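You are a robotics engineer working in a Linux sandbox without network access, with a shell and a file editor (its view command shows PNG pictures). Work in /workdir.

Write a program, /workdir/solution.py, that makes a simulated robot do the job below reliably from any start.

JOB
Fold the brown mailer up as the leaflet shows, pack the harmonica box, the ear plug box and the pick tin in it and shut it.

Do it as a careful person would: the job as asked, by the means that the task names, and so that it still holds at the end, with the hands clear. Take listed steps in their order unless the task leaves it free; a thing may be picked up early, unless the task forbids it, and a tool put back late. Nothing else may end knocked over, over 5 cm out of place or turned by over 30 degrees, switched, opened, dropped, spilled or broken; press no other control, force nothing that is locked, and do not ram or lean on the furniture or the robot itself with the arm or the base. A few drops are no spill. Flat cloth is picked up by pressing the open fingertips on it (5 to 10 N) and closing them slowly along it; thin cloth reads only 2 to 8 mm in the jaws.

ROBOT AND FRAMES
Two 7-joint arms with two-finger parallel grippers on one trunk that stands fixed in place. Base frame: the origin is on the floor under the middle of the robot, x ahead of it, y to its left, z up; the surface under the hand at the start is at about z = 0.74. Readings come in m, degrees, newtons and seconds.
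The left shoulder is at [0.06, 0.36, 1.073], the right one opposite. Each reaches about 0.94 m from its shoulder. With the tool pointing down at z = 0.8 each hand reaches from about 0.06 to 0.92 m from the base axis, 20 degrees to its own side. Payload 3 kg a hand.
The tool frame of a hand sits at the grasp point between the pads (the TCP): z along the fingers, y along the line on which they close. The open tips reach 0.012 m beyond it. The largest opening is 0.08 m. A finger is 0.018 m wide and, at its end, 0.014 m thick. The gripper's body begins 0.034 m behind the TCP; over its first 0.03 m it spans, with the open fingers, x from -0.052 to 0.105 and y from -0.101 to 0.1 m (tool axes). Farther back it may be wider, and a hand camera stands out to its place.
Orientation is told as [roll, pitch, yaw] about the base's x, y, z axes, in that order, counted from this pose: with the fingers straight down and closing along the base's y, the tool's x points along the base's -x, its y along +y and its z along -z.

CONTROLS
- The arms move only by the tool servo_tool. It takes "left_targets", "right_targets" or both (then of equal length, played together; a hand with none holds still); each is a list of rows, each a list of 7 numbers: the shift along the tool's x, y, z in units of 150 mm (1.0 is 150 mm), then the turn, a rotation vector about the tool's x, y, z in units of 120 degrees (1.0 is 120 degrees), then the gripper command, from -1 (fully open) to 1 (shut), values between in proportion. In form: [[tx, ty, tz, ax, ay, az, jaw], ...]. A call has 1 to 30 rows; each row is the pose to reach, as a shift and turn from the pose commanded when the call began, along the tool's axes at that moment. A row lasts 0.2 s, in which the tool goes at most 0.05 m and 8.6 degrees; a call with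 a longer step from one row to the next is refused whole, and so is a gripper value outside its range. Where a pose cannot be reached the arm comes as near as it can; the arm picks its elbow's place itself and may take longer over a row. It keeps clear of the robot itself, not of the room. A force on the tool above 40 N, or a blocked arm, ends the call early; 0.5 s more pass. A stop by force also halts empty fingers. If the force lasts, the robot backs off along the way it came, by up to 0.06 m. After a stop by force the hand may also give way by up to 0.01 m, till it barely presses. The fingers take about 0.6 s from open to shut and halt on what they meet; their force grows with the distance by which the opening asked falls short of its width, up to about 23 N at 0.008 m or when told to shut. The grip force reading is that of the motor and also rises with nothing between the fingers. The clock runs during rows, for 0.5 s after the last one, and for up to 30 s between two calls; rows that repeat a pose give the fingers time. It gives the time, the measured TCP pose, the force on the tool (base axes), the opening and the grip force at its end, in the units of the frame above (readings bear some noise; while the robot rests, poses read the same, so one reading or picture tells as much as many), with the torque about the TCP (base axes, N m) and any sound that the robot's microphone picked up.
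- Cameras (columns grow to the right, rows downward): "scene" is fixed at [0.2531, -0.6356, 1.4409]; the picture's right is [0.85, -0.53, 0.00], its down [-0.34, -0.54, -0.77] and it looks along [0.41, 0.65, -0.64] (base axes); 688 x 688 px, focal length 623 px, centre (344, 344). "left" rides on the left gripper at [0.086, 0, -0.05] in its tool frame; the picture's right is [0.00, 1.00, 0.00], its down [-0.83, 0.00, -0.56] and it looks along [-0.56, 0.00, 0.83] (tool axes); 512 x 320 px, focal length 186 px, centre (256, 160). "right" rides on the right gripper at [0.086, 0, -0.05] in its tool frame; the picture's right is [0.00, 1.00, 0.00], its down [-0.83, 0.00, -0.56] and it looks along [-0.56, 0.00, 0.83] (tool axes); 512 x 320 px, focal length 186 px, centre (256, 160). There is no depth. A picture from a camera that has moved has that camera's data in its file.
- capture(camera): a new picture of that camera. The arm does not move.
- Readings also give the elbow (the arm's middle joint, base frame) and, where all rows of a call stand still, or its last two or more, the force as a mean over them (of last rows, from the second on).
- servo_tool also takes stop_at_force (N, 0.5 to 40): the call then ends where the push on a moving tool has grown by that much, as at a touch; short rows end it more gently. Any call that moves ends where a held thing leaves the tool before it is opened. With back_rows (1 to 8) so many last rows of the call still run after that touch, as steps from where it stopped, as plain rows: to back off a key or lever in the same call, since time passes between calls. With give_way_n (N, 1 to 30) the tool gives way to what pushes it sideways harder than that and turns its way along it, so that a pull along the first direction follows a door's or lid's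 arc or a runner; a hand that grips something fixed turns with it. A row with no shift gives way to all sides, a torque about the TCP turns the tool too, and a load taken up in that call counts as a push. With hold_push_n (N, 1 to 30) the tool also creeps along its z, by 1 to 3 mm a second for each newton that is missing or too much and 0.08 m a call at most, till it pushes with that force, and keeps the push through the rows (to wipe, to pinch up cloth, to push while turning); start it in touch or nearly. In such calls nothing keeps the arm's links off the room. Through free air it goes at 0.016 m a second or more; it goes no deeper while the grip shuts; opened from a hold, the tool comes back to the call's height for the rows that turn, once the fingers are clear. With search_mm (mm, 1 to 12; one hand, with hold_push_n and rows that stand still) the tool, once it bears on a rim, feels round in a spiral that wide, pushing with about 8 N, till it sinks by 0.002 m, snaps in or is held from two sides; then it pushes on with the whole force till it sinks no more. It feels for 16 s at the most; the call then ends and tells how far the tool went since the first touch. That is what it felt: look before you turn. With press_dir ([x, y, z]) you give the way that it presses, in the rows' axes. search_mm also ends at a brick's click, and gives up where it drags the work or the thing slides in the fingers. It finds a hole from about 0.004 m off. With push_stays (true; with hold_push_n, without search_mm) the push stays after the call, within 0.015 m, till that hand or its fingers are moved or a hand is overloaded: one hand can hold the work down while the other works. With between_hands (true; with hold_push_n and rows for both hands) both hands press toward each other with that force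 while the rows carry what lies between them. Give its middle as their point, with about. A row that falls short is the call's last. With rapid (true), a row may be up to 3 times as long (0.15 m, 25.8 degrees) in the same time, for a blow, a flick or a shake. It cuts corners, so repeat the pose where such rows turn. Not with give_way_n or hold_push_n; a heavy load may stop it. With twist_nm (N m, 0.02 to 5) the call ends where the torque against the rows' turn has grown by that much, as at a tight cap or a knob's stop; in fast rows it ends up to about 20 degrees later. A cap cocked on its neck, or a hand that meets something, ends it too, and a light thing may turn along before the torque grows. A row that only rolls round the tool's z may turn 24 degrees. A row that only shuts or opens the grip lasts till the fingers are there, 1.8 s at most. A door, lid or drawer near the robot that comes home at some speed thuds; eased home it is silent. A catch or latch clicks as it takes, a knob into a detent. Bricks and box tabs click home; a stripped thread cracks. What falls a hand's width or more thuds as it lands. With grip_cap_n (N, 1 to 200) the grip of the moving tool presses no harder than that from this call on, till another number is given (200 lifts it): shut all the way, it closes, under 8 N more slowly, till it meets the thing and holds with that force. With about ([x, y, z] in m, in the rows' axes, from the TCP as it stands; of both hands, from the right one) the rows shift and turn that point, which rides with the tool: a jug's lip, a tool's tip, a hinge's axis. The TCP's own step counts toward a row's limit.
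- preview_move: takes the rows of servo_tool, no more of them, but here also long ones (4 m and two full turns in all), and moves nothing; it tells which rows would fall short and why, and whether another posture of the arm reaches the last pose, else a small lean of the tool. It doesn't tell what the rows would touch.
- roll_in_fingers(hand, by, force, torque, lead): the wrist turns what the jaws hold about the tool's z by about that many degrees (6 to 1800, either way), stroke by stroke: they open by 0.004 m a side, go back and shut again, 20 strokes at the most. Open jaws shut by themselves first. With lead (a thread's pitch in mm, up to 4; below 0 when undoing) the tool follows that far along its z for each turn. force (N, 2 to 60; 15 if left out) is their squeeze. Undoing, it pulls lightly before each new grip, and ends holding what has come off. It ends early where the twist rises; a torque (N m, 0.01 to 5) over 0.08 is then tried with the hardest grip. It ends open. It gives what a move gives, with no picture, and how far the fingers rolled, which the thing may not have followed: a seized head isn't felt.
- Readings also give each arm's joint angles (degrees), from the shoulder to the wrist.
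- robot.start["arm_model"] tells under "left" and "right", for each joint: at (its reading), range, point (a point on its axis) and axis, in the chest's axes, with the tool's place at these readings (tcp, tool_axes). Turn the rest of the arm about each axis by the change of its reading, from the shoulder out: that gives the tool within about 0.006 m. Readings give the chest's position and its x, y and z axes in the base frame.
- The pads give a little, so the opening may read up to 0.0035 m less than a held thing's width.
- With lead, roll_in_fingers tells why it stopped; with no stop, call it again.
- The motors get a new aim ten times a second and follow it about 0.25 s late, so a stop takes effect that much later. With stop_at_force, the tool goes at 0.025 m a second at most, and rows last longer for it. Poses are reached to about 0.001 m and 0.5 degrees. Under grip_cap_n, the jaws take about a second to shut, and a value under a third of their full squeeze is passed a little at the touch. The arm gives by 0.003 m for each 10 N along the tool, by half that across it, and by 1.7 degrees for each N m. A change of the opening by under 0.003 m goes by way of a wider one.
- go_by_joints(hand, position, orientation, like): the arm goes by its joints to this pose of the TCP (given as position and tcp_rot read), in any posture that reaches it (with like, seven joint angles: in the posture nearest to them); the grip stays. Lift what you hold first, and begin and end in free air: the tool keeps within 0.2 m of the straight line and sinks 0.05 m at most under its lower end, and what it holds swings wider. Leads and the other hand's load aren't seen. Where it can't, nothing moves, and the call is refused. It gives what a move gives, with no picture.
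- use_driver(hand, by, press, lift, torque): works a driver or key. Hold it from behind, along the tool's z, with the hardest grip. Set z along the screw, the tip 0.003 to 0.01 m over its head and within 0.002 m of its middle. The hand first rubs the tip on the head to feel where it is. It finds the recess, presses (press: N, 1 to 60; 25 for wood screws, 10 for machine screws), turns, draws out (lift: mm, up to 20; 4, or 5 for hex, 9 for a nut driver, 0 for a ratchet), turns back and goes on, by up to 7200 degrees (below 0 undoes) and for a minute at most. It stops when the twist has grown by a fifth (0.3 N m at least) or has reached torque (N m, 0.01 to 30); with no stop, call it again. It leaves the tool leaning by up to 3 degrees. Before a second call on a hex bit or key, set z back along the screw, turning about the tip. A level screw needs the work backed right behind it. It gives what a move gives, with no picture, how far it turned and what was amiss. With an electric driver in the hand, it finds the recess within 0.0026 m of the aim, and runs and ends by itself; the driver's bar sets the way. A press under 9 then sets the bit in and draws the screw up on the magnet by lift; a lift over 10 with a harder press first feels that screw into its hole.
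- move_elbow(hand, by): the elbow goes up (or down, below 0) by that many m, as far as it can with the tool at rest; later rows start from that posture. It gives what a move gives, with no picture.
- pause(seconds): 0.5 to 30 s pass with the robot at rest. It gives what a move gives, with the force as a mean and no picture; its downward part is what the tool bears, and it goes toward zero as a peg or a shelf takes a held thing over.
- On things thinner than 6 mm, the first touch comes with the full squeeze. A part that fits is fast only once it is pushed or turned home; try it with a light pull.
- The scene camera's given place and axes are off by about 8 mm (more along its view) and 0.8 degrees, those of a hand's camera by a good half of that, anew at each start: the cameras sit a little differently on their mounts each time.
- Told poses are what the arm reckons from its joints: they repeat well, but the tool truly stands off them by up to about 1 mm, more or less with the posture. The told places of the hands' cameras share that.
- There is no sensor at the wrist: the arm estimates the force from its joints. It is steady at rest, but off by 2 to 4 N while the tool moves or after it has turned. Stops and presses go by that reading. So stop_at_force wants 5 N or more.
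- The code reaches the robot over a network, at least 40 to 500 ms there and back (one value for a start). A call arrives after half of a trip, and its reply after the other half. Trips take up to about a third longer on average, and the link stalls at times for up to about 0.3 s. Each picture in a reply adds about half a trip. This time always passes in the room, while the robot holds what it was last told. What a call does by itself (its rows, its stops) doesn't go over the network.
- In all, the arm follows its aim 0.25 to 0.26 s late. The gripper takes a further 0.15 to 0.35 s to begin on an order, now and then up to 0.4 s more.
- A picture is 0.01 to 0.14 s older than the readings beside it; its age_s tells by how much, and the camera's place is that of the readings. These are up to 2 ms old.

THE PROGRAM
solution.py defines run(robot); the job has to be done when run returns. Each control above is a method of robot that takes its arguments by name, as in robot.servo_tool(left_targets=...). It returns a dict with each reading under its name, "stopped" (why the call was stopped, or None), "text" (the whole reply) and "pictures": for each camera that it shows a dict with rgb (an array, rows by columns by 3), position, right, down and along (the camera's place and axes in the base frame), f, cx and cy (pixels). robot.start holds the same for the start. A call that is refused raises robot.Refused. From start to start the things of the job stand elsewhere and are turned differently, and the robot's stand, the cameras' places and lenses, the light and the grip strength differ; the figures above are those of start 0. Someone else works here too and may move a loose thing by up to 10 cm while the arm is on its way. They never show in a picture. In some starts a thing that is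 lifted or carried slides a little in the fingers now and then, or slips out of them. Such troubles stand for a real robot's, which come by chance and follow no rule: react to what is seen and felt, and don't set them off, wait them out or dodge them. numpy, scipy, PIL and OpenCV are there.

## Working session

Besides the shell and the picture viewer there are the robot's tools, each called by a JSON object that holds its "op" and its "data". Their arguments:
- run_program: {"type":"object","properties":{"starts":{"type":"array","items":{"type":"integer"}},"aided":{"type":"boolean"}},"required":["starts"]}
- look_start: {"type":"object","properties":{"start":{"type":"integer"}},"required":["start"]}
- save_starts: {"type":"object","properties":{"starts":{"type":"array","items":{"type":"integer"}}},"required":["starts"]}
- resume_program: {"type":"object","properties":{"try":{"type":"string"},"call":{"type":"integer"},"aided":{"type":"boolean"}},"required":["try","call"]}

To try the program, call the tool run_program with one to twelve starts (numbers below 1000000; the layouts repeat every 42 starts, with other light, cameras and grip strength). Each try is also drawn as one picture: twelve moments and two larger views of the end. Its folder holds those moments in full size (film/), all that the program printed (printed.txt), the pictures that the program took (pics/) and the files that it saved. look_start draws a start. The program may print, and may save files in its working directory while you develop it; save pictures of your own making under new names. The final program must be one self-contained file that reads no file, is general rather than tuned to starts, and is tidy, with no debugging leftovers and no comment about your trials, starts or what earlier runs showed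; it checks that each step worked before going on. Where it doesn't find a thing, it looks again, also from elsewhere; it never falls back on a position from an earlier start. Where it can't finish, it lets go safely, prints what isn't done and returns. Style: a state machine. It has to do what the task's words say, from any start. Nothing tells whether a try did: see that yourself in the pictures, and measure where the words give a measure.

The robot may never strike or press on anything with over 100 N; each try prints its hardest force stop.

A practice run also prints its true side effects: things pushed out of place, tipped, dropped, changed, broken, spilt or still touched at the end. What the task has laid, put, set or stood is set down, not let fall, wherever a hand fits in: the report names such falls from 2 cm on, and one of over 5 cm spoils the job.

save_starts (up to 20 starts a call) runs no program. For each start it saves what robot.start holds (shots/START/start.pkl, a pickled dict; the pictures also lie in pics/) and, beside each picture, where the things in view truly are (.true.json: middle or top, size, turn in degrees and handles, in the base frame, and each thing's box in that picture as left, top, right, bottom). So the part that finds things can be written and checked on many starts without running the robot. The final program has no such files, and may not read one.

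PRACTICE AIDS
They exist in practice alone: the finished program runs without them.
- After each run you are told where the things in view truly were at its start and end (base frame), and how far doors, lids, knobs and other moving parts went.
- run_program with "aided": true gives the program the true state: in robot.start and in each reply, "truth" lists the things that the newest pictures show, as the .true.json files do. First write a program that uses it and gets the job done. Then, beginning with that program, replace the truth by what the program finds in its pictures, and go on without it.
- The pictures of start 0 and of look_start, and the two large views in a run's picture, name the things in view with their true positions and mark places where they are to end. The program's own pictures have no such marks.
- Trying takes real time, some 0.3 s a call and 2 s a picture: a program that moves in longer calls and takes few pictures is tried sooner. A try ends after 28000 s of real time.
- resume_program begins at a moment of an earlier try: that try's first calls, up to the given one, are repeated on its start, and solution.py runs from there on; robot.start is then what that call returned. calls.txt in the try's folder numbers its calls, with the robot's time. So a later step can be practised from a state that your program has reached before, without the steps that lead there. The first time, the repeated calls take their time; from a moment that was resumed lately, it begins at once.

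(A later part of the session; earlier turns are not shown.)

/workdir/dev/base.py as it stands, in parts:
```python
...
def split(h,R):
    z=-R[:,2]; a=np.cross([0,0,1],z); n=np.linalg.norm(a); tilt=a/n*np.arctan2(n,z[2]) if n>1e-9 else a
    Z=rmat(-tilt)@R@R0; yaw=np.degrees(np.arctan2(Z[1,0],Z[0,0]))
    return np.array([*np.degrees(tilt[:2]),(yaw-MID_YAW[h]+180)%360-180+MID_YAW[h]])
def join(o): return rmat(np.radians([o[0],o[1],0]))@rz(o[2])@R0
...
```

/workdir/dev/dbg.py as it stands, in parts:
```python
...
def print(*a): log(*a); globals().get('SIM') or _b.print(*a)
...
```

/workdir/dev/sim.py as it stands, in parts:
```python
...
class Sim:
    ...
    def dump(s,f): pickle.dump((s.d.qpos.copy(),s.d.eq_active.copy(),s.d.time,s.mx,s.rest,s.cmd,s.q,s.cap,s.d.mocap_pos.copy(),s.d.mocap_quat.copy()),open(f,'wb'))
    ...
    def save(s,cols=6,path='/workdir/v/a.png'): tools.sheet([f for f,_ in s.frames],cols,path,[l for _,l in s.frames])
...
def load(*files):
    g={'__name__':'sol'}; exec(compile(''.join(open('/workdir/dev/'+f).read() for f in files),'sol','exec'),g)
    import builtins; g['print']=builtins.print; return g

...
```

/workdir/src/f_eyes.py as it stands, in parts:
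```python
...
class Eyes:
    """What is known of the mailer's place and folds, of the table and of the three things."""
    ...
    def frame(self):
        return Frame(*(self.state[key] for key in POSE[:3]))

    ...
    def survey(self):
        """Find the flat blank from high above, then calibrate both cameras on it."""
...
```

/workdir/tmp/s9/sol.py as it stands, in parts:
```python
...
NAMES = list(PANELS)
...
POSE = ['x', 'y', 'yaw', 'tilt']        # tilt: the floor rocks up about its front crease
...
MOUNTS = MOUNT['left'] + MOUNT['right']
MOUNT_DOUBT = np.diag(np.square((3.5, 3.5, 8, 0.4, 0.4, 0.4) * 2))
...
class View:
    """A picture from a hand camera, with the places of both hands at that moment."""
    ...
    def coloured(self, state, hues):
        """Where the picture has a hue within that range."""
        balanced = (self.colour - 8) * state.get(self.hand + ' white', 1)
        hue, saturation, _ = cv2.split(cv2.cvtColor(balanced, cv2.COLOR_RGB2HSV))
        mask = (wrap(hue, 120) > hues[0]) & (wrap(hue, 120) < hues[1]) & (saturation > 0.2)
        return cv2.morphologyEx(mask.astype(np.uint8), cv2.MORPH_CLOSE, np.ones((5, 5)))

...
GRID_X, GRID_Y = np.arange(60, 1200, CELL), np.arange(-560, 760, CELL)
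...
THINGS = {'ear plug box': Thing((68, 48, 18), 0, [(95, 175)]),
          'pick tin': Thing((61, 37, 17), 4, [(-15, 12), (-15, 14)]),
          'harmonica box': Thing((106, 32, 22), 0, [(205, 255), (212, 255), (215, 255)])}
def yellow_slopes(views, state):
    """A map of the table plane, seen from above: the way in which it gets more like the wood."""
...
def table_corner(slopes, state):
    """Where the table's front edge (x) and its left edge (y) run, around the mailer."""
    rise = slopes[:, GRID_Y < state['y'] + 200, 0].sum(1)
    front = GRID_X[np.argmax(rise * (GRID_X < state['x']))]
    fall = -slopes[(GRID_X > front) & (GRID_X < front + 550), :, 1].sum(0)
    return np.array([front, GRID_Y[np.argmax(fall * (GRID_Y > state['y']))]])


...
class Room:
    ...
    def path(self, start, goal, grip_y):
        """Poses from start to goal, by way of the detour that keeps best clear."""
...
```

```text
truly, at the end (base frame, m): brown mailer lid middle [0.554, 0.206, 0.812], turned to 91.9 degrees (shut 90.0, open 0.0); brown mailer left wall top middle [0.469, 0.212, 0.815], turned to 81.8 degrees (shut 90.0, open 0.0); brown mailer back wall middle [0.558, 0.253, 0.778], turned to 90.9 degrees (shut 90.0, open 0.0); brown mailer right wall top middle [0.639, 0.198, 0.815], turned to 81.5 degrees (shut 90.0, open 0.0); brown mailer left inner wall middle [0.473, 0.212, 0.78], turned to 97.6 degrees (shut 90.0, open 0.0); brown mailer left outer wall middle [0.466, 0.213, 0.778], turned to 89.7 degrees (shut 90.0, open 0.0); brown mailer right inner wall middle [0.635, 0.198, 0.78], turned to 97.8 degrees (shut 90.0, open 0.0); brown mailer right outer wall middle [0.642, 0.198, 0.778], turned to 89.7 degrees (shut 90.0, open 0.0); brown mailer tuck flap middle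 [0.55, 0.159, 0.777], turned to 87.8 degrees (shut 90.0, open 0.0); brown mailer front wall middle [0.55, 0.156, 0.778], turned to 89.5 degrees (shut 90.0, open 0.0); folded blue baby shirt middle [0.645, -0.295, 0.77], turned -89.0 degrees; folded grey baby shirt middle [0.653, -0.292, 0.75], turned -91.0 degrees
truly, parts that move: brown mailer front wall turns from 90 (shut) to 0 (open) degrees: -0 at the start, -0 to 114.1 on the way, 89.5 at the end; brown mailer left front ear turns from 90 (shut) to 0 (open) degrees: -0 at the start, -0 to 148 on the way, 89.4 at the end; brown mailer right front ear turns from 90 (shut) to 0 (open) degrees: -0 at the start, -0 to 147.9 on the way, 89.4 at the end; brown mailer left outer wall turns from 90 (shut) to 0 (open) degrees: -0 at the start, -3.6 to 90.3 on the way, 89.7 at the end; brown mailer left wall top turns from 90 (shut) to 0 (open) degrees: -0 at the start, -3.7 to 98.6 on the way, 81.8 at the end; brown mailer right outer wall turns from 90 (shut) to 0 (open) degrees: -0 at the start, -2.8 to 90.3 on the way, 89.7 at the end; brown mailer back wall turns from 90 (shut) to 0 (open) degrees: -0 at the start, -0 to 152.7 on the way, 90.9 at the end; brown mailer left back ear turns from 90 (shut) to 0 (open) degrees: 0 at the start, -45.1 to 141.1 on the way, 89.4 at the end
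The mailer is folded, packed and shut.

start 216: the program ran to its end; ended at 718 s after 294 calls; force stops 0; side effects: none; picture: runs/066_start216/film.png
truly, at the start (base frame, m): brown mailer middle [0.496, 0.014, 0.741], turned -73.0 degrees; harmonica box middle [0.347, -0.28, 0.751], turned 94.0 degrees; brown mailer inside top [0.5, 0.015, 0.743], turned -73.0 degrees; ear plug box middle [0.353, -0.172, 0.749], turned -97.0 degrees; pick tin middle [0.604, -0.243, 0.748], turned 113.0 degrees; brown mailer left lid wing middle [0.627, 0.162, 0.741], turned to 0.0 degrees (shut 90.0, open 0.0); folded blue baby shirt middle [0.495, -0.395, 0.77], turned -89.0 degrees; brown mailer lid middle [0.658, 0.063, 0.741], turned to -0.0 degrees (shut 90.0, open 0.0); brown mailer left back ear middle [0.545, 0.14, 0.741], turned to 0.0 degrees (shut 90.0, open 0.0); brown mailer back wall middle [0.578, 0.039, 0.741], turned to -0.0 degrees (shut 90.0, open 0.0); brown mailer tuck flap middle [0.735, 0.087, 0.741], turned to -0.0 degrees (shut 90.0, open 0.0); folded grey baby shirt middle [0.503, -0.392, 0.75], turned -91.0 degrees; brown mailer right lid wing middle [0.687, -0.036, 0.741], turned to 0.0 degrees (shut 90.0, open 0.0); brown mailer left outer wall middle [0.459, 0.134, 0.741], turned to -0.0 degrees (shut 90.0, open 0.0); brown mailer right back ear middle [0.607, -0.064, 0.741], turned to 0.0 degrees (shut 90.0, open 0.0); brown mailer left wall top middle [0.448, 0.172, 0.741], turned to 0.0 degrees (shut 90.0, open 0.0)
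truly, at the end (base frame, m): brown mailer lid middle [0.479, 0.202, 0.812], turned to 92.0 degrees (shut 90.0, open 0.0); brown mailer left wall top middle [0.394, 0.209, 0.815], turned to 80.4 degrees (shut 90.0, open 0.0); brown mailer back wall middle [0.483, 0.25, 0.778], turned to 90.8 degrees (shut 90.0, open 0.0); brown mailer right wall top middle [0.564, 0.194, 0.815], turned to 81.6 degrees (shut 90.0, open 0.0); brown mailer left lid wing middle [0.405, 0.211, 0.786], turned to 93.9 degrees (shut 90.0, open 0.0); brown mailer left inner wall middle [0.398, 0.208, 0.78], turned to 99.0 degrees (shut 90.0, open 0.0); brown mailer left outer wall middle [0.391, 0.209, 0.778], turned to 89.7 degrees (shut 90.0, open 0.0); brown mailer right inner wall middle [0.56, 0.194, 0.78], turned to 97.8 degrees (shut 90.0, open 0.0); brown mailer right outer wall middle [0.568, 0.194, 0.778], turned to 89.7 degrees (shut 90.0, open 0.0); brown mailer tuck flap middle [0.475, 0.155, 0.777], turned to 87.7 degrees (shut 90.0, open 0.0); brown mailer front wall middle [0.475, 0.152, 0.778], turned to 89.5 degrees (shut 90.0, open 0.0); folded blue baby shirt middle [0.495, -0.395, 0.77], turned -89.0 degrees; folded grey baby shirt middle [0.503, -0.392, 0.75], turned -91.0 degrees; mailer leaflet middle [0.747, -0.312, 0.873], turned -91.0 degrees
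truly, parts that move: brown mailer left lid wing turns from 90 (shut) to 0 (open) degrees: 0 at the start, -1.5 to 158.8 on the way, 93.9 at the end; brown mailer lid turns from 90 (shut) to 0 (open) degrees: -0 at the start, -114.3 to 92 on the way, 92 at the end; brown mailer left back ear turns from 90 (shut) to 0 (open) degrees: 0 at the start, -41.7 to 138 on the way, 89.4 at the end; brown mailer back wall turns from 90 (shut) to 0 (open) degrees: -0 at the start, -0 to 151.9 on the way, 90.8 at the end; brown mailer tuck flap turns from 90 (shut) to 0 (open) degrees: -0 at the start, -0 to 128.3 on the way, 87.7 at the end; brown mailer right lid wing turns from 90 (shut) to 0 (open) degrees: 0 at the start, -1.6 to 157.2 on the way, 93.4 at the end; brown mailer left outer wall turns from 90 (shut) to 0 (open) degrees: -0 at the start, -0 to 90.3 on the way, 89.7 at the end; brown mailer right back ear turns from 90 (shut) to 0 (open) degrees: 0 at the start, -41.7 to 137 on the way, 89.4 at the end
The mailer is folded, packed and shut.

start 241: the program ran to its end; ended at 735 s after 311 calls; force stops 0; side effects: none; picture: runs/066_start241/film.png
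truly, at the start (base frame, m): brown mailer middle [0.488, 0.137, 0.741], turned 23.0 degrees; harmonica box middle [0.409, -0.128, 0.751], turned -128.0 degrees; brown mailer inside top [0.486, 0.141, 0.743], turned 23.0 degrees; ear plug box middle [0.288, -0.165, 0.749], turned 75.0 degrees; pick tin middle [0.514, -0.09, 0.748], turned -52.0 degrees; folded blue baby shirt middle [0.445, -0.295, 0.77], turned -89.0 degrees; folded grey baby shirt middle [0.453, -0.292, 0.75], turned -91.0 degrees; mailer leaflet middle [0.699, -0.225, 0.873], turned -90.0 degrees; brown mailer right back ear middle [0.554, 0.256, 0.741], turned to 0.0 degrees (shut 90.0, open 0.0); brown mailer right outer wall middle [0.603, 0.185, 0.741], turned to -0.0 degrees (shut 90.0, open 0.0); brown mailer right wall top middle [0.64, 0.201, 0.741], turned to 0.0 degrees (shut 90.0, open 0.0); brown mailer back wall middle [0.455, 0.216, 0.741], turned to -0.0 degrees (shut 90.0, open 0.0); brown mailer right lid wing middle [0.519, 0.332, 0.741], turned to 0.0 degrees (shut 90.0, open 0.0); brown mailer right inner wall middle [0.676, 0.216, 0.741], turned to 0.0 degrees (shut 90.0, open 0.0); brown mailer right front ear middle [0.619, 0.101, 0.741], turned to -0.0 degrees (shut 90.0, open 0.0); brown mailer lid middle [0.423, 0.294, 0.741], turned to -0.0 degrees (shut 90.0, open 0.0)
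truly, at the end (base frame, m): brown mailer middle [0.48, 0.203, 0.741], turned -5.0 degrees; brown mailer lid middle [0.48, 0.203, 0.812], turned to 91.7 degrees (shut 90.0, open 0.0); brown mailer left wall top middle [0.395, 0.21, 0.815], turned to 83.4 degrees (shut 90.0, open 0.0); brown mailer back wall middle [0.484, 0.251, 0.778], turned to 90.9 degrees (shut 90.0, open 0.0); brown mailer right wall top middle [0.565, 0.196, 0.815], turned to 81.9 degrees (shut 90.0, open 0.0); brown mailer left lid wing middle [0.405, 0.212, 0.786], turned to 93.5 degrees (shut 90.0, open 0.0); brown mailer left inner wall middle [0.399, 0.209, 0.78], turned to 96.0 degrees (shut 90.0, open 0.0); brown mailer left outer wall middle [0.392, 0.21, 0.778], turned to 89.7 degrees (shut 90.0, open 0.0); brown mailer right inner wall middle [0.561, 0.196, 0.78], turned to 97.4 degrees (shut 90.0, open 0.0); brown mailer right outer wall middle [0.568, 0.195, 0.778], turned to 89.7 degrees (shut 90.0, open 0.0); brown mailer left front ear middle [0.393, 0.182, 0.777], turned to 89.4 degrees (shut 90.0, open 0.0); brown mailer tuck flap middle [0.477, 0.156, 0.777], turned to 87.9 degrees (shut 90.0, open 0.0); brown mailer front wall middle [0.476, 0.153, 0.778], turned to 89.5 degrees (shut 90.0, open 0.0); folded blue baby shirt middle [0.445, -0.295, 0.77], turned -89.0 degrees; folded grey baby shirt middle [0.453, -0.292, 0.75], turned -91.0 degrees; mailer leaflet middle [0.699, -0.225, 0.873], turned -90.0 degrees
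truly, parts that move: brown mailer right back ear turns from 90 (shut) to 0 (open) degrees: 0 at the start, -42.5 to 138.4 on the way, 89.4 at the end; brown mailer right outer wall turns from 90 (shut) to 0 (open) degrees: -0 at the start, -2.4 to 90.3 on the way, 89.7 at the end; brown mailer right wall top turns from 90 (shut) to 0 (open) degrees: 0 at the start, -1.7 to 99.1 on the way, 81.9 at the end; brown mailer back wall turns from 90 (shut) to 0 (open) degrees: -0 at the start, -0.1 to 152.1 on the way, 90.9 at the end; brown mailer right lid wing turns from 90 (shut) to 0 (open) degrees: 0 at the start, -1.5 to 158.4 on the way, 92.4 at the end; brown mailer right inner wall turns from 90 (shut) to 0 (open) degrees: 0 at the start, -1.6 to 110.8 on the way, 97.4 at the end; brown mailer right front ear turns from 90 (shut) to 0 (open) degrees: -0 at the start, -0 to 147.1 on the way, 89.4 at the end; brown mailer lid turns from 90 (shut) to 0 (open) degrees: -0 at the start, -114.1 to 92 on the way, 91.7 at the end
The mailer is folded, packed and shut.

start 233: the program ran to its end; ended at 741 s after 286 calls; force stops 0; side effects: none; picture: runs/066_start233/film.png
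truly, at the start (base frame, m): brown mailer middle [0.577, 0.064, 0.741], turned -77.0 degrees; harmonica box middle [0.671, -0.207, 0.751], turned 46.0 degrees; brown mailer inside top [0.581, 0.065, 0.743], turned -77.0 degrees; ear plug box middle [0.47, -0.232, 0.749], turned -118.0 degrees; pick tin middle [0.44, -0.137, 0.748], turned 52.0 degrees; folded blue baby shirt middle [0.595, -0.395, 0.77], turned -89.0 degrees; folded grey baby shirt middle [0.603, -0.392, 0.75], turned -91.0 degrees; brown mailer left back ear middle [0.634, 0.187, 0.741], turned to 0.0 degrees (shut 90.0, open 0.0); brown mailer left lid wing middle [0.717, 0.203, 0.741], turned to 0.0 degrees (shut 90.0, open 0.0); brown mailer back wall middle [0.66, 0.083, 0.741], turned to -0.0 degrees (shut 90.0, open 0.0); brown mailer left outer wall middle [0.548, 0.186, 0.741], turned to -0.0 degrees (shut 90.0, open 0.0); brown mailer lid middle [0.742, 0.103, 0.741], turned to -0.0 degrees (shut 90.0, open 0.0); brown mailer left wall top middle [0.539, 0.224, 0.741], turned to 0.0 degrees (shut 90.0, open 0.0); mailer leaflet middle [0.849, -0.325, 0.873], turned -90.0 degrees; brown mailer left inner wall middle [0.53, 0.262, 0.741], turned to 0.0 degrees (shut 90.0, open 0.0); brown mailer tuck flap middle [0.82, 0.121, 0.741], turned to -0.0 degrees (shut 90.0, open 0.0)
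truly, at the end (base frame, m): brown mailer lid middle [0.502, 0.204, 0.812], turned to 91.9 degrees (shut 90.0, open 0.0); brown mailer left wall top middle [0.417, 0.211, 0.815], turned to 81.7 degrees (shut 90.0, open 0.0); brown mailer back wall middle [0.506, 0.252, 0.778], turned to 90.9 degrees (shut 90.0, open 0.0); brown mailer right wall top middle [0.587, 0.197, 0.815], turned to 81.2 degrees (shut 90.0, open 0.0); brown mailer left lid wing middle [0.427, 0.213, 0.786], turned to 93.7 degrees (shut 90.0, open 0.0); brown mailer left back ear middle [0.419, 0.237, 0.776], turned to 89.4 degrees (shut 90.0, open 0.0); brown mailer left inner wall middle [0.42, 0.21, 0.78], turned to 97.7 degrees (shut 90.0, open 0.0); brown mailer left outer wall middle [0.413, 0.211, 0.778], turned to 89.7 degrees (shut 90.0, open 0.0); brown mailer right inner wall middle [0.583, 0.197, 0.78], turned to 98.2 degrees (shut 90.0, open 0.0); brown mailer right outer wall middle [0.59, 0.196, 0.778], turned to 89.7 degrees (shut 90.0, open 0.0); brown mailer tuck flap middle [0.498, 0.158, 0.777], turned to 87.8 degrees (shut 90.0, open 0.0); brown mailer front wall middle [0.498, 0.155, 0.778], turned to 89.5 degrees (shut 90.0, open 0.0); folded blue baby shirt middle [0.595, -0.395, 0.77], turned -89.0 degrees; folded grey baby shirt middle [0.603, -0.392, 0.75], turned -91.0 degrees
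truly, parts that move: brown mailer left back ear turns from 90 (shut) to 0 (open) degrees: 0 at the start, -44.7 to 138.1 on the way, 89.4 at the end; brown mailer left lid wing turns from 90 (shut) to 0 (open) degrees: 0 at the start, -1.5 to 160.9 on the way, 93.7 at the end; brown mailer back wall turns from 90 (shut) to 0 (open) degrees: -0 at the start, -0 to 152.6 on the way, 90.9 at the end; brown mailer left outer wall turns from 90 (shut) to 0 (open) degrees: -0 at the start, -0 to 90.3 on the way, 89.7 at the end; brown mailer lid turns from 90 (shut) to 0 (open) degrees: -0 at the start, -114.1 to 91.9 on the way, 91.9 at the end; brown mailer left wall top turns from 90 (shut) to 0 (open) degrees: 0 at the start, -2.6 to 95.2 on the way, 81.7 at the end; brown mailer left inner wall turns from 90 (shut) to 0 (open) degrees: 0 at the start, -2.6 to 110.1 on the way, 97.7 at the end; brown mailer tuck flap turns from 90 (shut) to 0 (open) degrees: -0 at the start, -0 to 129.1 on the way, 87.8 at the end
The mailer is folded, packed and shut.
```

View /workdir/runs/066_start41/film.png

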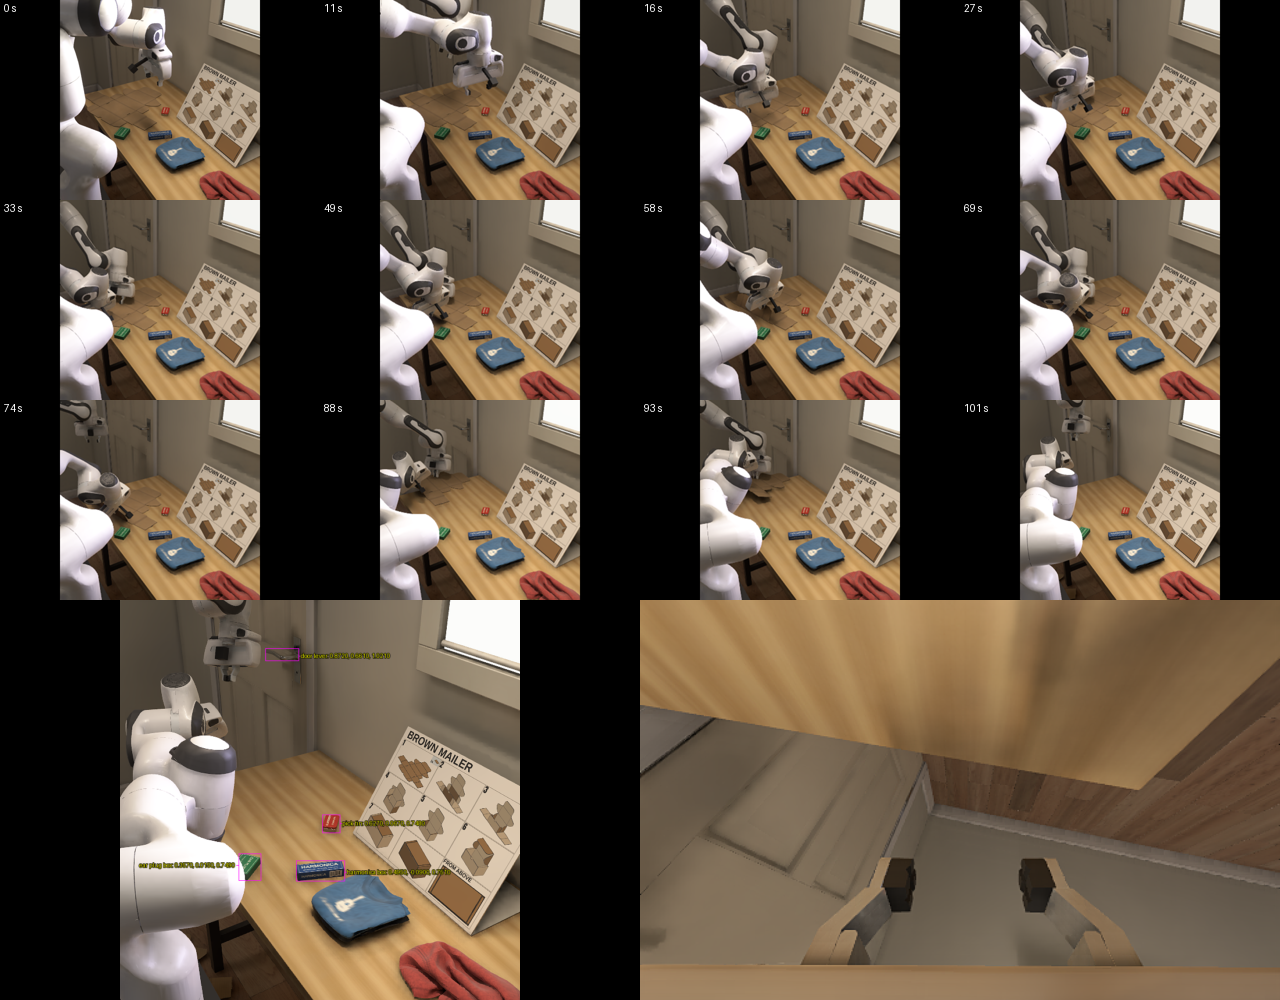

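```bash
cd /workdir; ls runs/066_start41 runs/066_start41/pics; cut -c1-220 runs/066_start41/calls.txt | head -50; cat dev/dbg.py
```

```text
runs/066_start41:
calls.txt
film
film.png
pics
printed.txt
solution.py

runs/066_start41/pics:
000_left.json
000_left.png
000_right.json
000_right.png
000_scene.json
000_scene.png
007_left.json
007_left.png
008_right.json
008_right.png
010_left.json
010_left.png
011_right.json
011_right.png
015_left.json
015_left.png
021_left.json
021_left.png
022_right.json
022_right.png
029_left.json
029_left.png
030_right.json
030_right.png
037_left.json
037_left.png
038_right.json
038_right.png
039_left.json
039_left.png
041_right.json
041_right.png
052_left.json
052_left.png
053_right.json
053_right.png
1 1.4 s servo_tool
2 5.1 s go_by_joints
3 7.5 s servo_tool
4 11.1 s go_by_joints
5 11.2 s capture
6 11.5 s capture
7 15.7 s servo_tool
8 15.9 s capture
9 16.1 s capture
10 21.5 s servo_tool
11 21.7 s capture
12 23.8 s servo_tool
13 26.9 s servo_tool
14 29.6 s servo_tool
15 31.2 s servo_tool
16 31.3 s capture
17 31.6 s capture
18 33.3 s servo_tool
19 37.0 s servo_tool
20 40.8 s servo_tool
21 43.1 s servo_tool
22 43.3 s capture
23 43.5 s capture
24 48.7 s servo_tool
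25 53.2 s servo_tool
26 57.9 s pause
27 61.7 s servo_tool
28 61.9 s capture
29 62.1 s capture
30 63.1 s capture
31 63.3 s capture
32 65.9 s servo_tool
33 68.7 s servo_tool
34 70.5 s servo_tool
35 73.8 s servo_tool
36 75.5 s go_by_joints
37 82.2 s servo_tool
38 84.0 s servo_tool
39 84.2 s capture
40 84.5 s capture
41 87.7 s servo_tool
42 90.1 s servo_tool
43 93.4 s servo_tool
44 98.9 s servo_tool
45 101.3 s servo_tool


# ======== development wrapper: logs only, the program itself never sees the truth
import pickle as _pk, builtins as _b, time as _time, sys as _sys, base64 as _b64
SHORT={'front':'FW','back':'BW','lid':'LID','flap':'TF'}; _LONG={'front':'front wall','back':'back wall','lid':'lid','flap':'tuck flap'}
for _h in HANDS:
    for _k,_s,_l in (('front ear','FE','front ear'),('back ear','BE','back ear'),('wing','W','lid wing'),('outer','O','outer wall'),('top','T','wall top'),('inner','I','inner wall')):
        SHORT[_h+' '+_k]=_h[0].upper()+_s; _LONG[_h+' '+_k]=_h+' '+_l
RESUME=None; ENTER=lambda i,blob,first:None; SHOT=lambda t:None; UNTIL=99
_lf=_sys.stdout if globals().get('SIM') else open('log.txt','w')
def log(*a): _b.print(*a,file=_lf,flush=True)
def print(*a): log(*a); globals().get('SIM') or _b.print(*a)
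class _D: n=0; T={}; seen={}; k=0; i=0; pose=''; cpu=0; ST={}; rec=None if globals().get('SIM') else open('rec.pkl','wb')
def _f(v,d=0): return ' '.join(f'{x:.{d}f}' for x in v)
def _true():
    m=_D.T.get('brown mailer')
    if not m: return None
    s={k:_D.T['brown mailer '+l]['now'] for k,l in _LONG.items() if 'brown mailer '+l in _D.T}
    return dict(s,x=m['centre'][0]*1000,y=m['centre'][1]*1000,yaw=wrap(m['yaw']+90,60),tilt=m['tilt'])
_call=Arms.call
def _dcall(self,control,**k):
    r=_call(self,control,**k); _D.n+=1; _D.T.update({t['name']:t for t in r.get('truth') or []})
    if _D.rec: _pk.dump((control,k,{a:b for a,b in r.items() if a!='pictures'}),_D.rec); _D.rec.flush()
    if control=='capture': return r
    _D.k+=1; R=self.reading; o=f"  {_D.i}.{_D.k} #{_D.n} t={R['t']:.0f}"
    for h in HANDS:
        F=R[h+'_wrist_force']; o+=f" {h[0].upper() if h+'_targets' in k else h[0]}{self.width(h):.0f}"+(f"[{_f(F)}]" if np.linalg.norm(F)>7 else '')
    t=_true()
    if t:
        ch={n:t[n] for n in SHORT if n in t and abs(t[n]-_D.seen.get(n,0))>2.5}; _D.seen.update(ch); o+=' '+' '.join(f'{SHORT[n]}={v:.0f}' for n,v in ch.items())
        p=_f([t[k] for k in POSE]); o+=' | '+p if p!=_D.pose else ''; _D.pose=p
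    ex=[l[:150] for l in r['text'].split('\n') if l.startswith(('stopped','heard')) or 'out of reach' in l]
    con=[c for c in r.get('contacts','').replace(' box','').replace(' plug','').replace(' tin','').split() if not re.fullmatch(r'([A-Z]+|base)~([A-Z]+|base):\d+',c)]
    log(o,*['NOTE '+e.replace('out of reach, approached as far as the arm can','OOR').split('; the comm')[0].split('(the read')[0] for e in ex],*con); SHOT(f'{_D.i}.{_D.k}')
    return r
Arms.call=_dcall
_vis=None if globals().get('SIM') else open('vis.pkl','wb')
def _case(kind,**k):
    if _vis:
        k['views']=[(v.n,v.hand,v.hands) for v in k['views']]; _pk.dump(dict(k,kind=kind,i=_D.i,n=_D.n,true=_true(),T=dict(_D.T)),_vis); _vis.flush()
_view=Arms.view
def _dview(self,hand): v=_view(self,hand); v.n=_D.n; return v
Arms.view=_dview
_srch=Eyes.search
def _dsrch(self,expected,spreads):
    t0=_time.process_time(); f=_srch(self,expected,spreads)
    t=_true(); _case('search',before=dict(self.state),expected=expected,spreads=spreads,views=self.views,after=dict(f.state),q=f.quality); e=t and [f.state[k]-t[k] for k in POSE[:3]]
    log(f"  loc #{_D.n} q={f.quality:.2f} v{len(self.views)} {_time.process_time()-t0:.1f}s moved {_f([f.state[k]-self.state[k] for k in POSE[:3]])}",*([f"err {_f(e,1)}"] if t else []))
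    return f
Eyes.search=_dsrch
_ang=Eyes.angle_of
def _dang(self,panel,least):
    s0=dict(self.state); v=_ang(self,panel,least); t=_true() or {}
    log(f"  meas {SHORT[panel]}={v:.0f} true {t.get(panel,np.nan):.0f}"); _case('angle',panel=panel,least=least,views=self.views,before=s0,after=dict(self.state))
    return v
Eyes.angle_of=_dang
_ft=find_thing
def find_thing(view,state,name,*a):
    p=_ft(view,state,name,*a); t=_D.T.get(name)
    if name in _D.name:
        log('  thing',name,'None' if p is None else _f(p),*(['true',_f(np.array(t['centre'])*1000),_f([t['yaw'],t.get('tilt',0)])] if t else [])); _case('thing',name=name,args=a,views=[view],after=dict(state),pose=p)
    return p
def _dump(job):
    e=job.eyes; g=job.grip
    return _pk.dumps(dict(i=_D.i,n=_D.n,aim={h:tuple(w) for h,w in job.arms.aim.items()},eyes={k:v for k,v in e.__dict__.items() if k not in('arms','views')},grip=g and (g.hold,g.frame.pose,g.angle),presser=job.presser,work_place=job.work_place))
_so=states_of
def states_of(job):
    S=_so(job); first=0; seen=set()
    if RESUME:
        d=_pk.loads(RESUME); first=d['i']; job.arms.aim=job.arms.aim if globals().get('NOAIM') else {h:Way(*w) for h,w in d['aim'].items()}; job.eyes.__dict__.update(d['eyes']); job.presser=d['presser']; job.work_place=d['work_place']
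        g=d['grip']; job.grip=g and FrontGrip(g[0],Frame(*g[1]),g[2])
    def wrapped(i,name,step):
        def f():
            if i<first and not seen: return True
            if i not in seen: _D.k=0
            _D.i,_D.name=i,name; ENTER(i,_dump(job),i not in seen); _D.ST.setdefault(i,_dump(job)); seen.add(i)
            if _D.rec: _pk.dump(_D.ST,open('state.pkl','wb'))
            if i>UNTIL: return 'done'
            log('--',i,name,f'#{_D.n}'); r=step()
            if i==0: t=_true(); log('  survey',_f(job.eyes.frame.pose,1),t and 'true '+_f([t[k] for k in POSE[:3]],1),'corner',job.eyes.table_corner,{k[0]:_f(v) for k,v in job.eyes.things.items()})
            if isinstance(r,str) or not r: log('  AGAIN',name,r)
            return r
        return f
    return {name:(wrapped(i,name,step),n) for i,(name,(step,n)) in enumerate(S.items())}
_run=run
def run(robot):
    if _D.rec: _pk.dump(('start',{},{a:b for a,b in robot.start.items() if a!='pictures'}),_D.rec)
    _run(robot); t=_true()
    if t: log('END',' '.join(f'{SHORT[n]}={t[n]:.0f}' for n in SHORT if n in t))
```

```bash
cd /workdir && cat dev/py; ls dev; cat runs/066_start41/pics/007_left.json | head -c 700; echo
```

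```text
#!/bin/sh
cd /workdir; PYTHONPATH=$PYTHONPATH:/workdir/dev OPENBLAS_NUM_THREADS=1 exec python3 -B "$@"
base.py
build.sh
dbg.py
drop.txt
e1.py
e10.py
e11.py
e12.py
e13.py
e14.py
e15.py
e16.py
e17.py
e18.py
e19.py
e2.py
e20.py
e21.py
e22.py
e23.py
e3.py
e4.py
e5.py
e6.py
e7.py
e8.py
e9.py
ed.py
f.sh
fitik.py
g.sh
hook.py
j.py
jl.py
jt.py
k.py
last.sh
lay.py
lg.sh
link5.py
lock.py
ls.py
m.py
m055.py
many.sh
margins.py
mk.sh
ov.py
pads_unused.txt
parts.py
pics.py
places.py
post.py
py
res.sh
rp.py
sim.py
sumlog.py
sweep.py
sweep2.py
tools.py
vc.py
vsim.py
vt.py
{"position": [0.429, 0.2195, 1.1309], "right": [-0.0004, 1.0, -0.0007], "down": [0.9834, 0.0005, 0.1812], "along": [0.1812, -0.0007, -0.9834], "f": 186.3, "cx": 256.0, "cy": 160.0, "age_s": 0.041}
```

```bash
cd /workdir && mkdir -p tmp && python3 -c "
from PIL import Image
a=[Image.open('runs/066_start41/pics/'+n+'.png') for n in ('007_left','008_right','010_left','015_left')]
o=Image.new('RGB',(1024,640))
for i,x in enumerate(a): o.paste(x,(512*(i%2),320*(i//2)))
o.save('tmp/s41.png')"
```

```text
(no output)
```

View /workdir/tmp/s41.png

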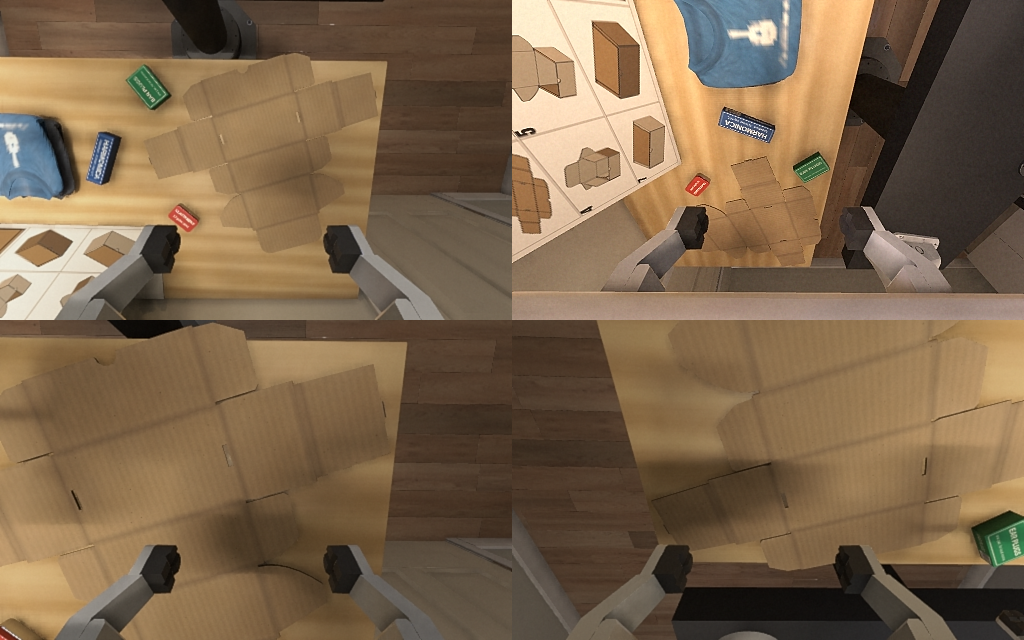

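```bash
cd /workdir && cat > dev/off.py <<'EOF'
"""Offline views from a run's pictures (hand poses derived from the camera data)."""
import json, glob, os, sys, numpy as np
from PIL import Image
src=''.join(open(f).read() for f in sorted(glob.glob('/workdir/src/*.py')))
exec(src)
CAM=np.array([[0,1,0],[-0.829,0,-0.559],[-0.559,0,0.829]]).T
def pic(path):
    j=json.load(open(path[:-4]+'.json')); j['rgb']=np.array(Image.open(path).convert('RGB')); return j
def handpose(j,gap=80):
    A=np.array([j[k] for k in ('right','down','along')]).T; T=A@CAM.T
    return (np.array(j['position'])*1000-T@(86,0,-50),T,gap)
def handpics(run):
    return [p for p in sorted(glob.glob(run+'/pics/*.png')) if 'scene' not in p and not os.path.basename(p).startswith('000')]
def pair(pl,pr,gl=80,gr=80):
    L,R=pic(pl),pic(pr); H={'left':handpose(L,gl),'right':handpose(R,gr)}
    return [View('left',L,H),View('right',R,H)]
def single(p,gap=80):
    j=pic(p); h='left' if 'left' in p else 'right'; return View(h,j,{h:handpose(j,gap)})
S0={**dict.fromkeys(POSE + NAMES[1:] + MOUNTS, 0.0), 'mount doubt': MOUNT_DOUBT}
class FakeArms:
    def __init__(s,run):
        P=handpics(run); s.q=pair(P[0],P[1])+pair(P[2],P[3]); s.q.append(pair(P[4],P[3])[0])
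    def view(s,hand): return s.q.pop(0)
    def move(s,*a,**k): pass
def surveyed(run):
    e=Eyes(FakeArms(run)); ok=e.survey(); return e if ok else None
EOF
cat > tmp/c41.py <<'EOF'
from off import *
run='runs/066_start41'
e=surveyed(run); print(e.frame.pose,e.table_corner,e.leaflet,e.things)
P=handpics(run); v=pair(P[0],P[1]); sl=yellow_slopes(v,S0)
front=e.table_corner[0]
fall = -sl[(GRID_X > front) & (GRID_X < front + 550), :, 1].sum(0)
print([(int(y),int(f)) for y,f in zip(GRID_Y,fall) if f>25 and y>200])
Image.fromarray(np.uint8(127+127*np.hstack([sl[...,0],sl[...,1]]))).resize((1320,570)).save('tmp/sl41.png')
EOF
dev/py tmp/c41.py
```

```text
[431.15670916 231.40522166  16.44755052] [300. 712.] [640. 246.] {'ear plug box': array([354.35902239,  18.21765151,  38.35778255]), 'pick tin': array([628.04917394,  70.76824877,  44.32810703]), 'harmonica box': array([493.79586431, -88.15495426, 157.91619204])}
[(436, 28), (440, 35), (444, 38), (448, 38), (452, 34), (456, 28), (460, 28), (464, 26), (468, 25), (476, 26), (480, 28), (484, 25), (700, 26), (704, 35), (708, 39), (712, 40), (716, 40), (720, 39), (724, 37), (728, 33), (732, 28)]
```

View /workdir/tmp/sl41.png

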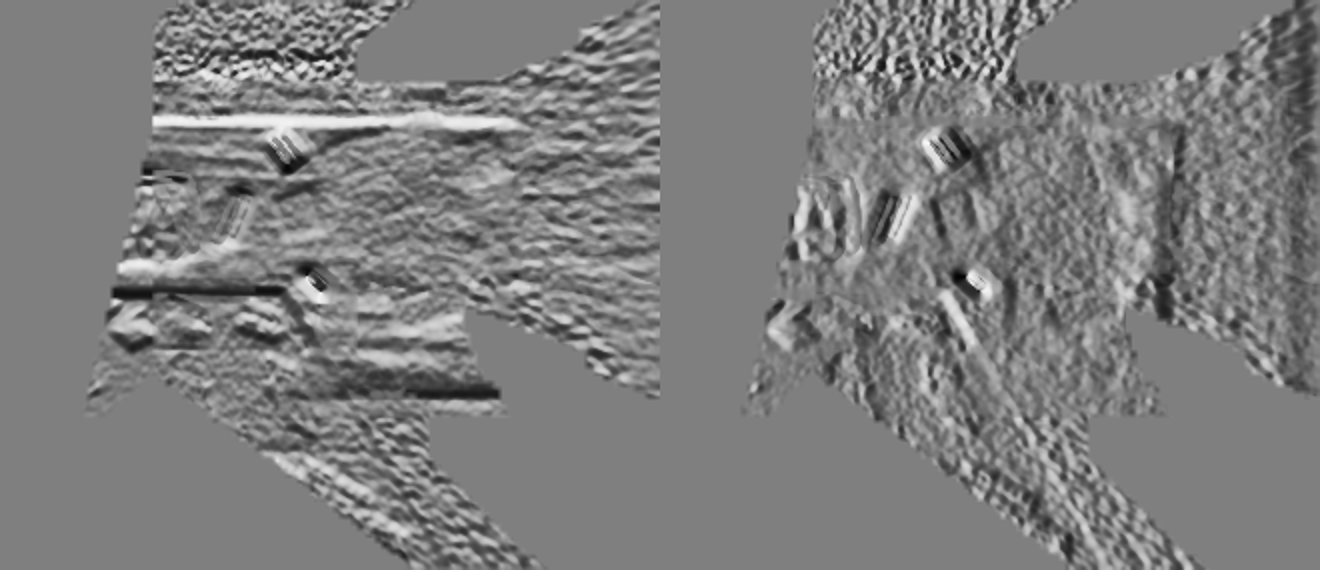

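```bash
cd /workdir && nproc && cat > tmp/cache.py <<'EOF'
from off import *
import pickle, multiprocessing as mp
def one(run):
    try:
        P=handpics(run)
        if len(P)<5 or [('left' in os.path.basename(p)) for p in P[:5]]!=[True,False,True,False,True]: return None
        if pic(P[0])['position'][2]<1.1: return None
        e=surveyed(run)
        return run,e and dict(state=e.state,corner=e.table_corner,leaflet=e.leaflet,things=e.things)
    except Exception as x: return run,None
if __name__=='__main__':
    seen={}
    for r in sorted(glob.glob('runs/05[6-9]*')+glob.glob('runs/06*')): 
        if len(handpics(r))>20 or r.endswith('start41'): seen[r.split('start')[1]]=r
    res=[x for x in mp.Pool().map(one,list(seen.values())) if x]
    pickle.dump(dict(res),open('tmp/surveys.pkl','wb'))
    print(len(res),[r for r,d in res if not d])
    print(' '.join(f"{r.split('start')[1]}:{d['corner'][0]:.0f},{d['corner'][1]:.0f}" for r,d in res if d))
EOF
time dev/py tmp/cache.py; ls runs/066_start219/pics | tail -12; tail -5 runs/066_start219/calls.txt
```

```text
2
63 []
45:396,532 47:300,524 48:300,328 51:444,420 68:352,376 104:352,376 106:444,432 107:400,332 114:292,380 115:252,424 85:348,424 87:400,520 89:292,536 90:292,336 93:448,428 98:300,388 128:348,432 129:400,532 131:296,524 132:300,324 133:400,372 138:400,376 140:296,380 146:352,380 151:444,484 156:300,376 157:248,436 158:252,372 168:396,424 172:348,372 176:296,424 179:304,424 181:300,480 183:400,380 184:300,476 185:400,540 186:256,476 187:296,432 189:396,480 201:348,536 170:356,420 171:400,524 182:304,376 192:344,424 195:400,428 196:400,376 202:296,484 203:348,376 204:400,380 205:396,384 207:352,532 215:304,528 216:292,328 219:444,424 224:300,380 232:444,428 233:392,332 237:396,432 238:396,380 241:252,432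 246:396,376 40:444,476 41:300,712
357_right.json
357_right.png
359_right.json
359_right.png
361_right.json
361_right.png
363_right.json
363_right.png
365_right.json
365_right.png
367_right.json
367_right.png
317 732.6 s capture
318 736.0 s servo_tool
319 736.3 s capture
320 739.2 s servo_tool
321 742.0 s servo_tool
real	1m40.806s
user	3m9.360s
sys	0m2.390s
```

```bash
cd /workdir && cat > tmp/v219.py <<'EOF'
from off import *
import pickle
D=pickle.load(open('tmp/surveys.pkl','rb'))
run='runs/066_start219'; st=D[run]['state']; print(st['right white'])
P=handpics(run)
print([(os.path.basename(p)[:3],[round(x*1000) for x in pic(p)['position']]) for p in P[-12:]])
v=single(P[-1]); m=[v.coloured(st,h) for h in THINGS['harmonica box'].hues]
Image.fromarray(np.hstack([v.rgb,np.dstack([m[0]*255]*3)])).resize((1536,480)).save('tmp/v219.png')
EOF
dev/py tmp/v219.py
```

```text
[0.9367376 1.        1.0626087]
[('344', [557, 114, 971]), ('346', [487, 223, 953]), ('348', [557, 115, 971]), ('350', [487, 222, 953]), ('352', [559, 114, 971]), ('355', [487, 223, 953]), ('357', [557, 115, 972]), ('359', [487, 224, 953]), ('361', [558, 114, 972]), ('363', [487, 222, 953]), ('365', [557, 115, 971]), ('367', [487, 223, 953])]
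```

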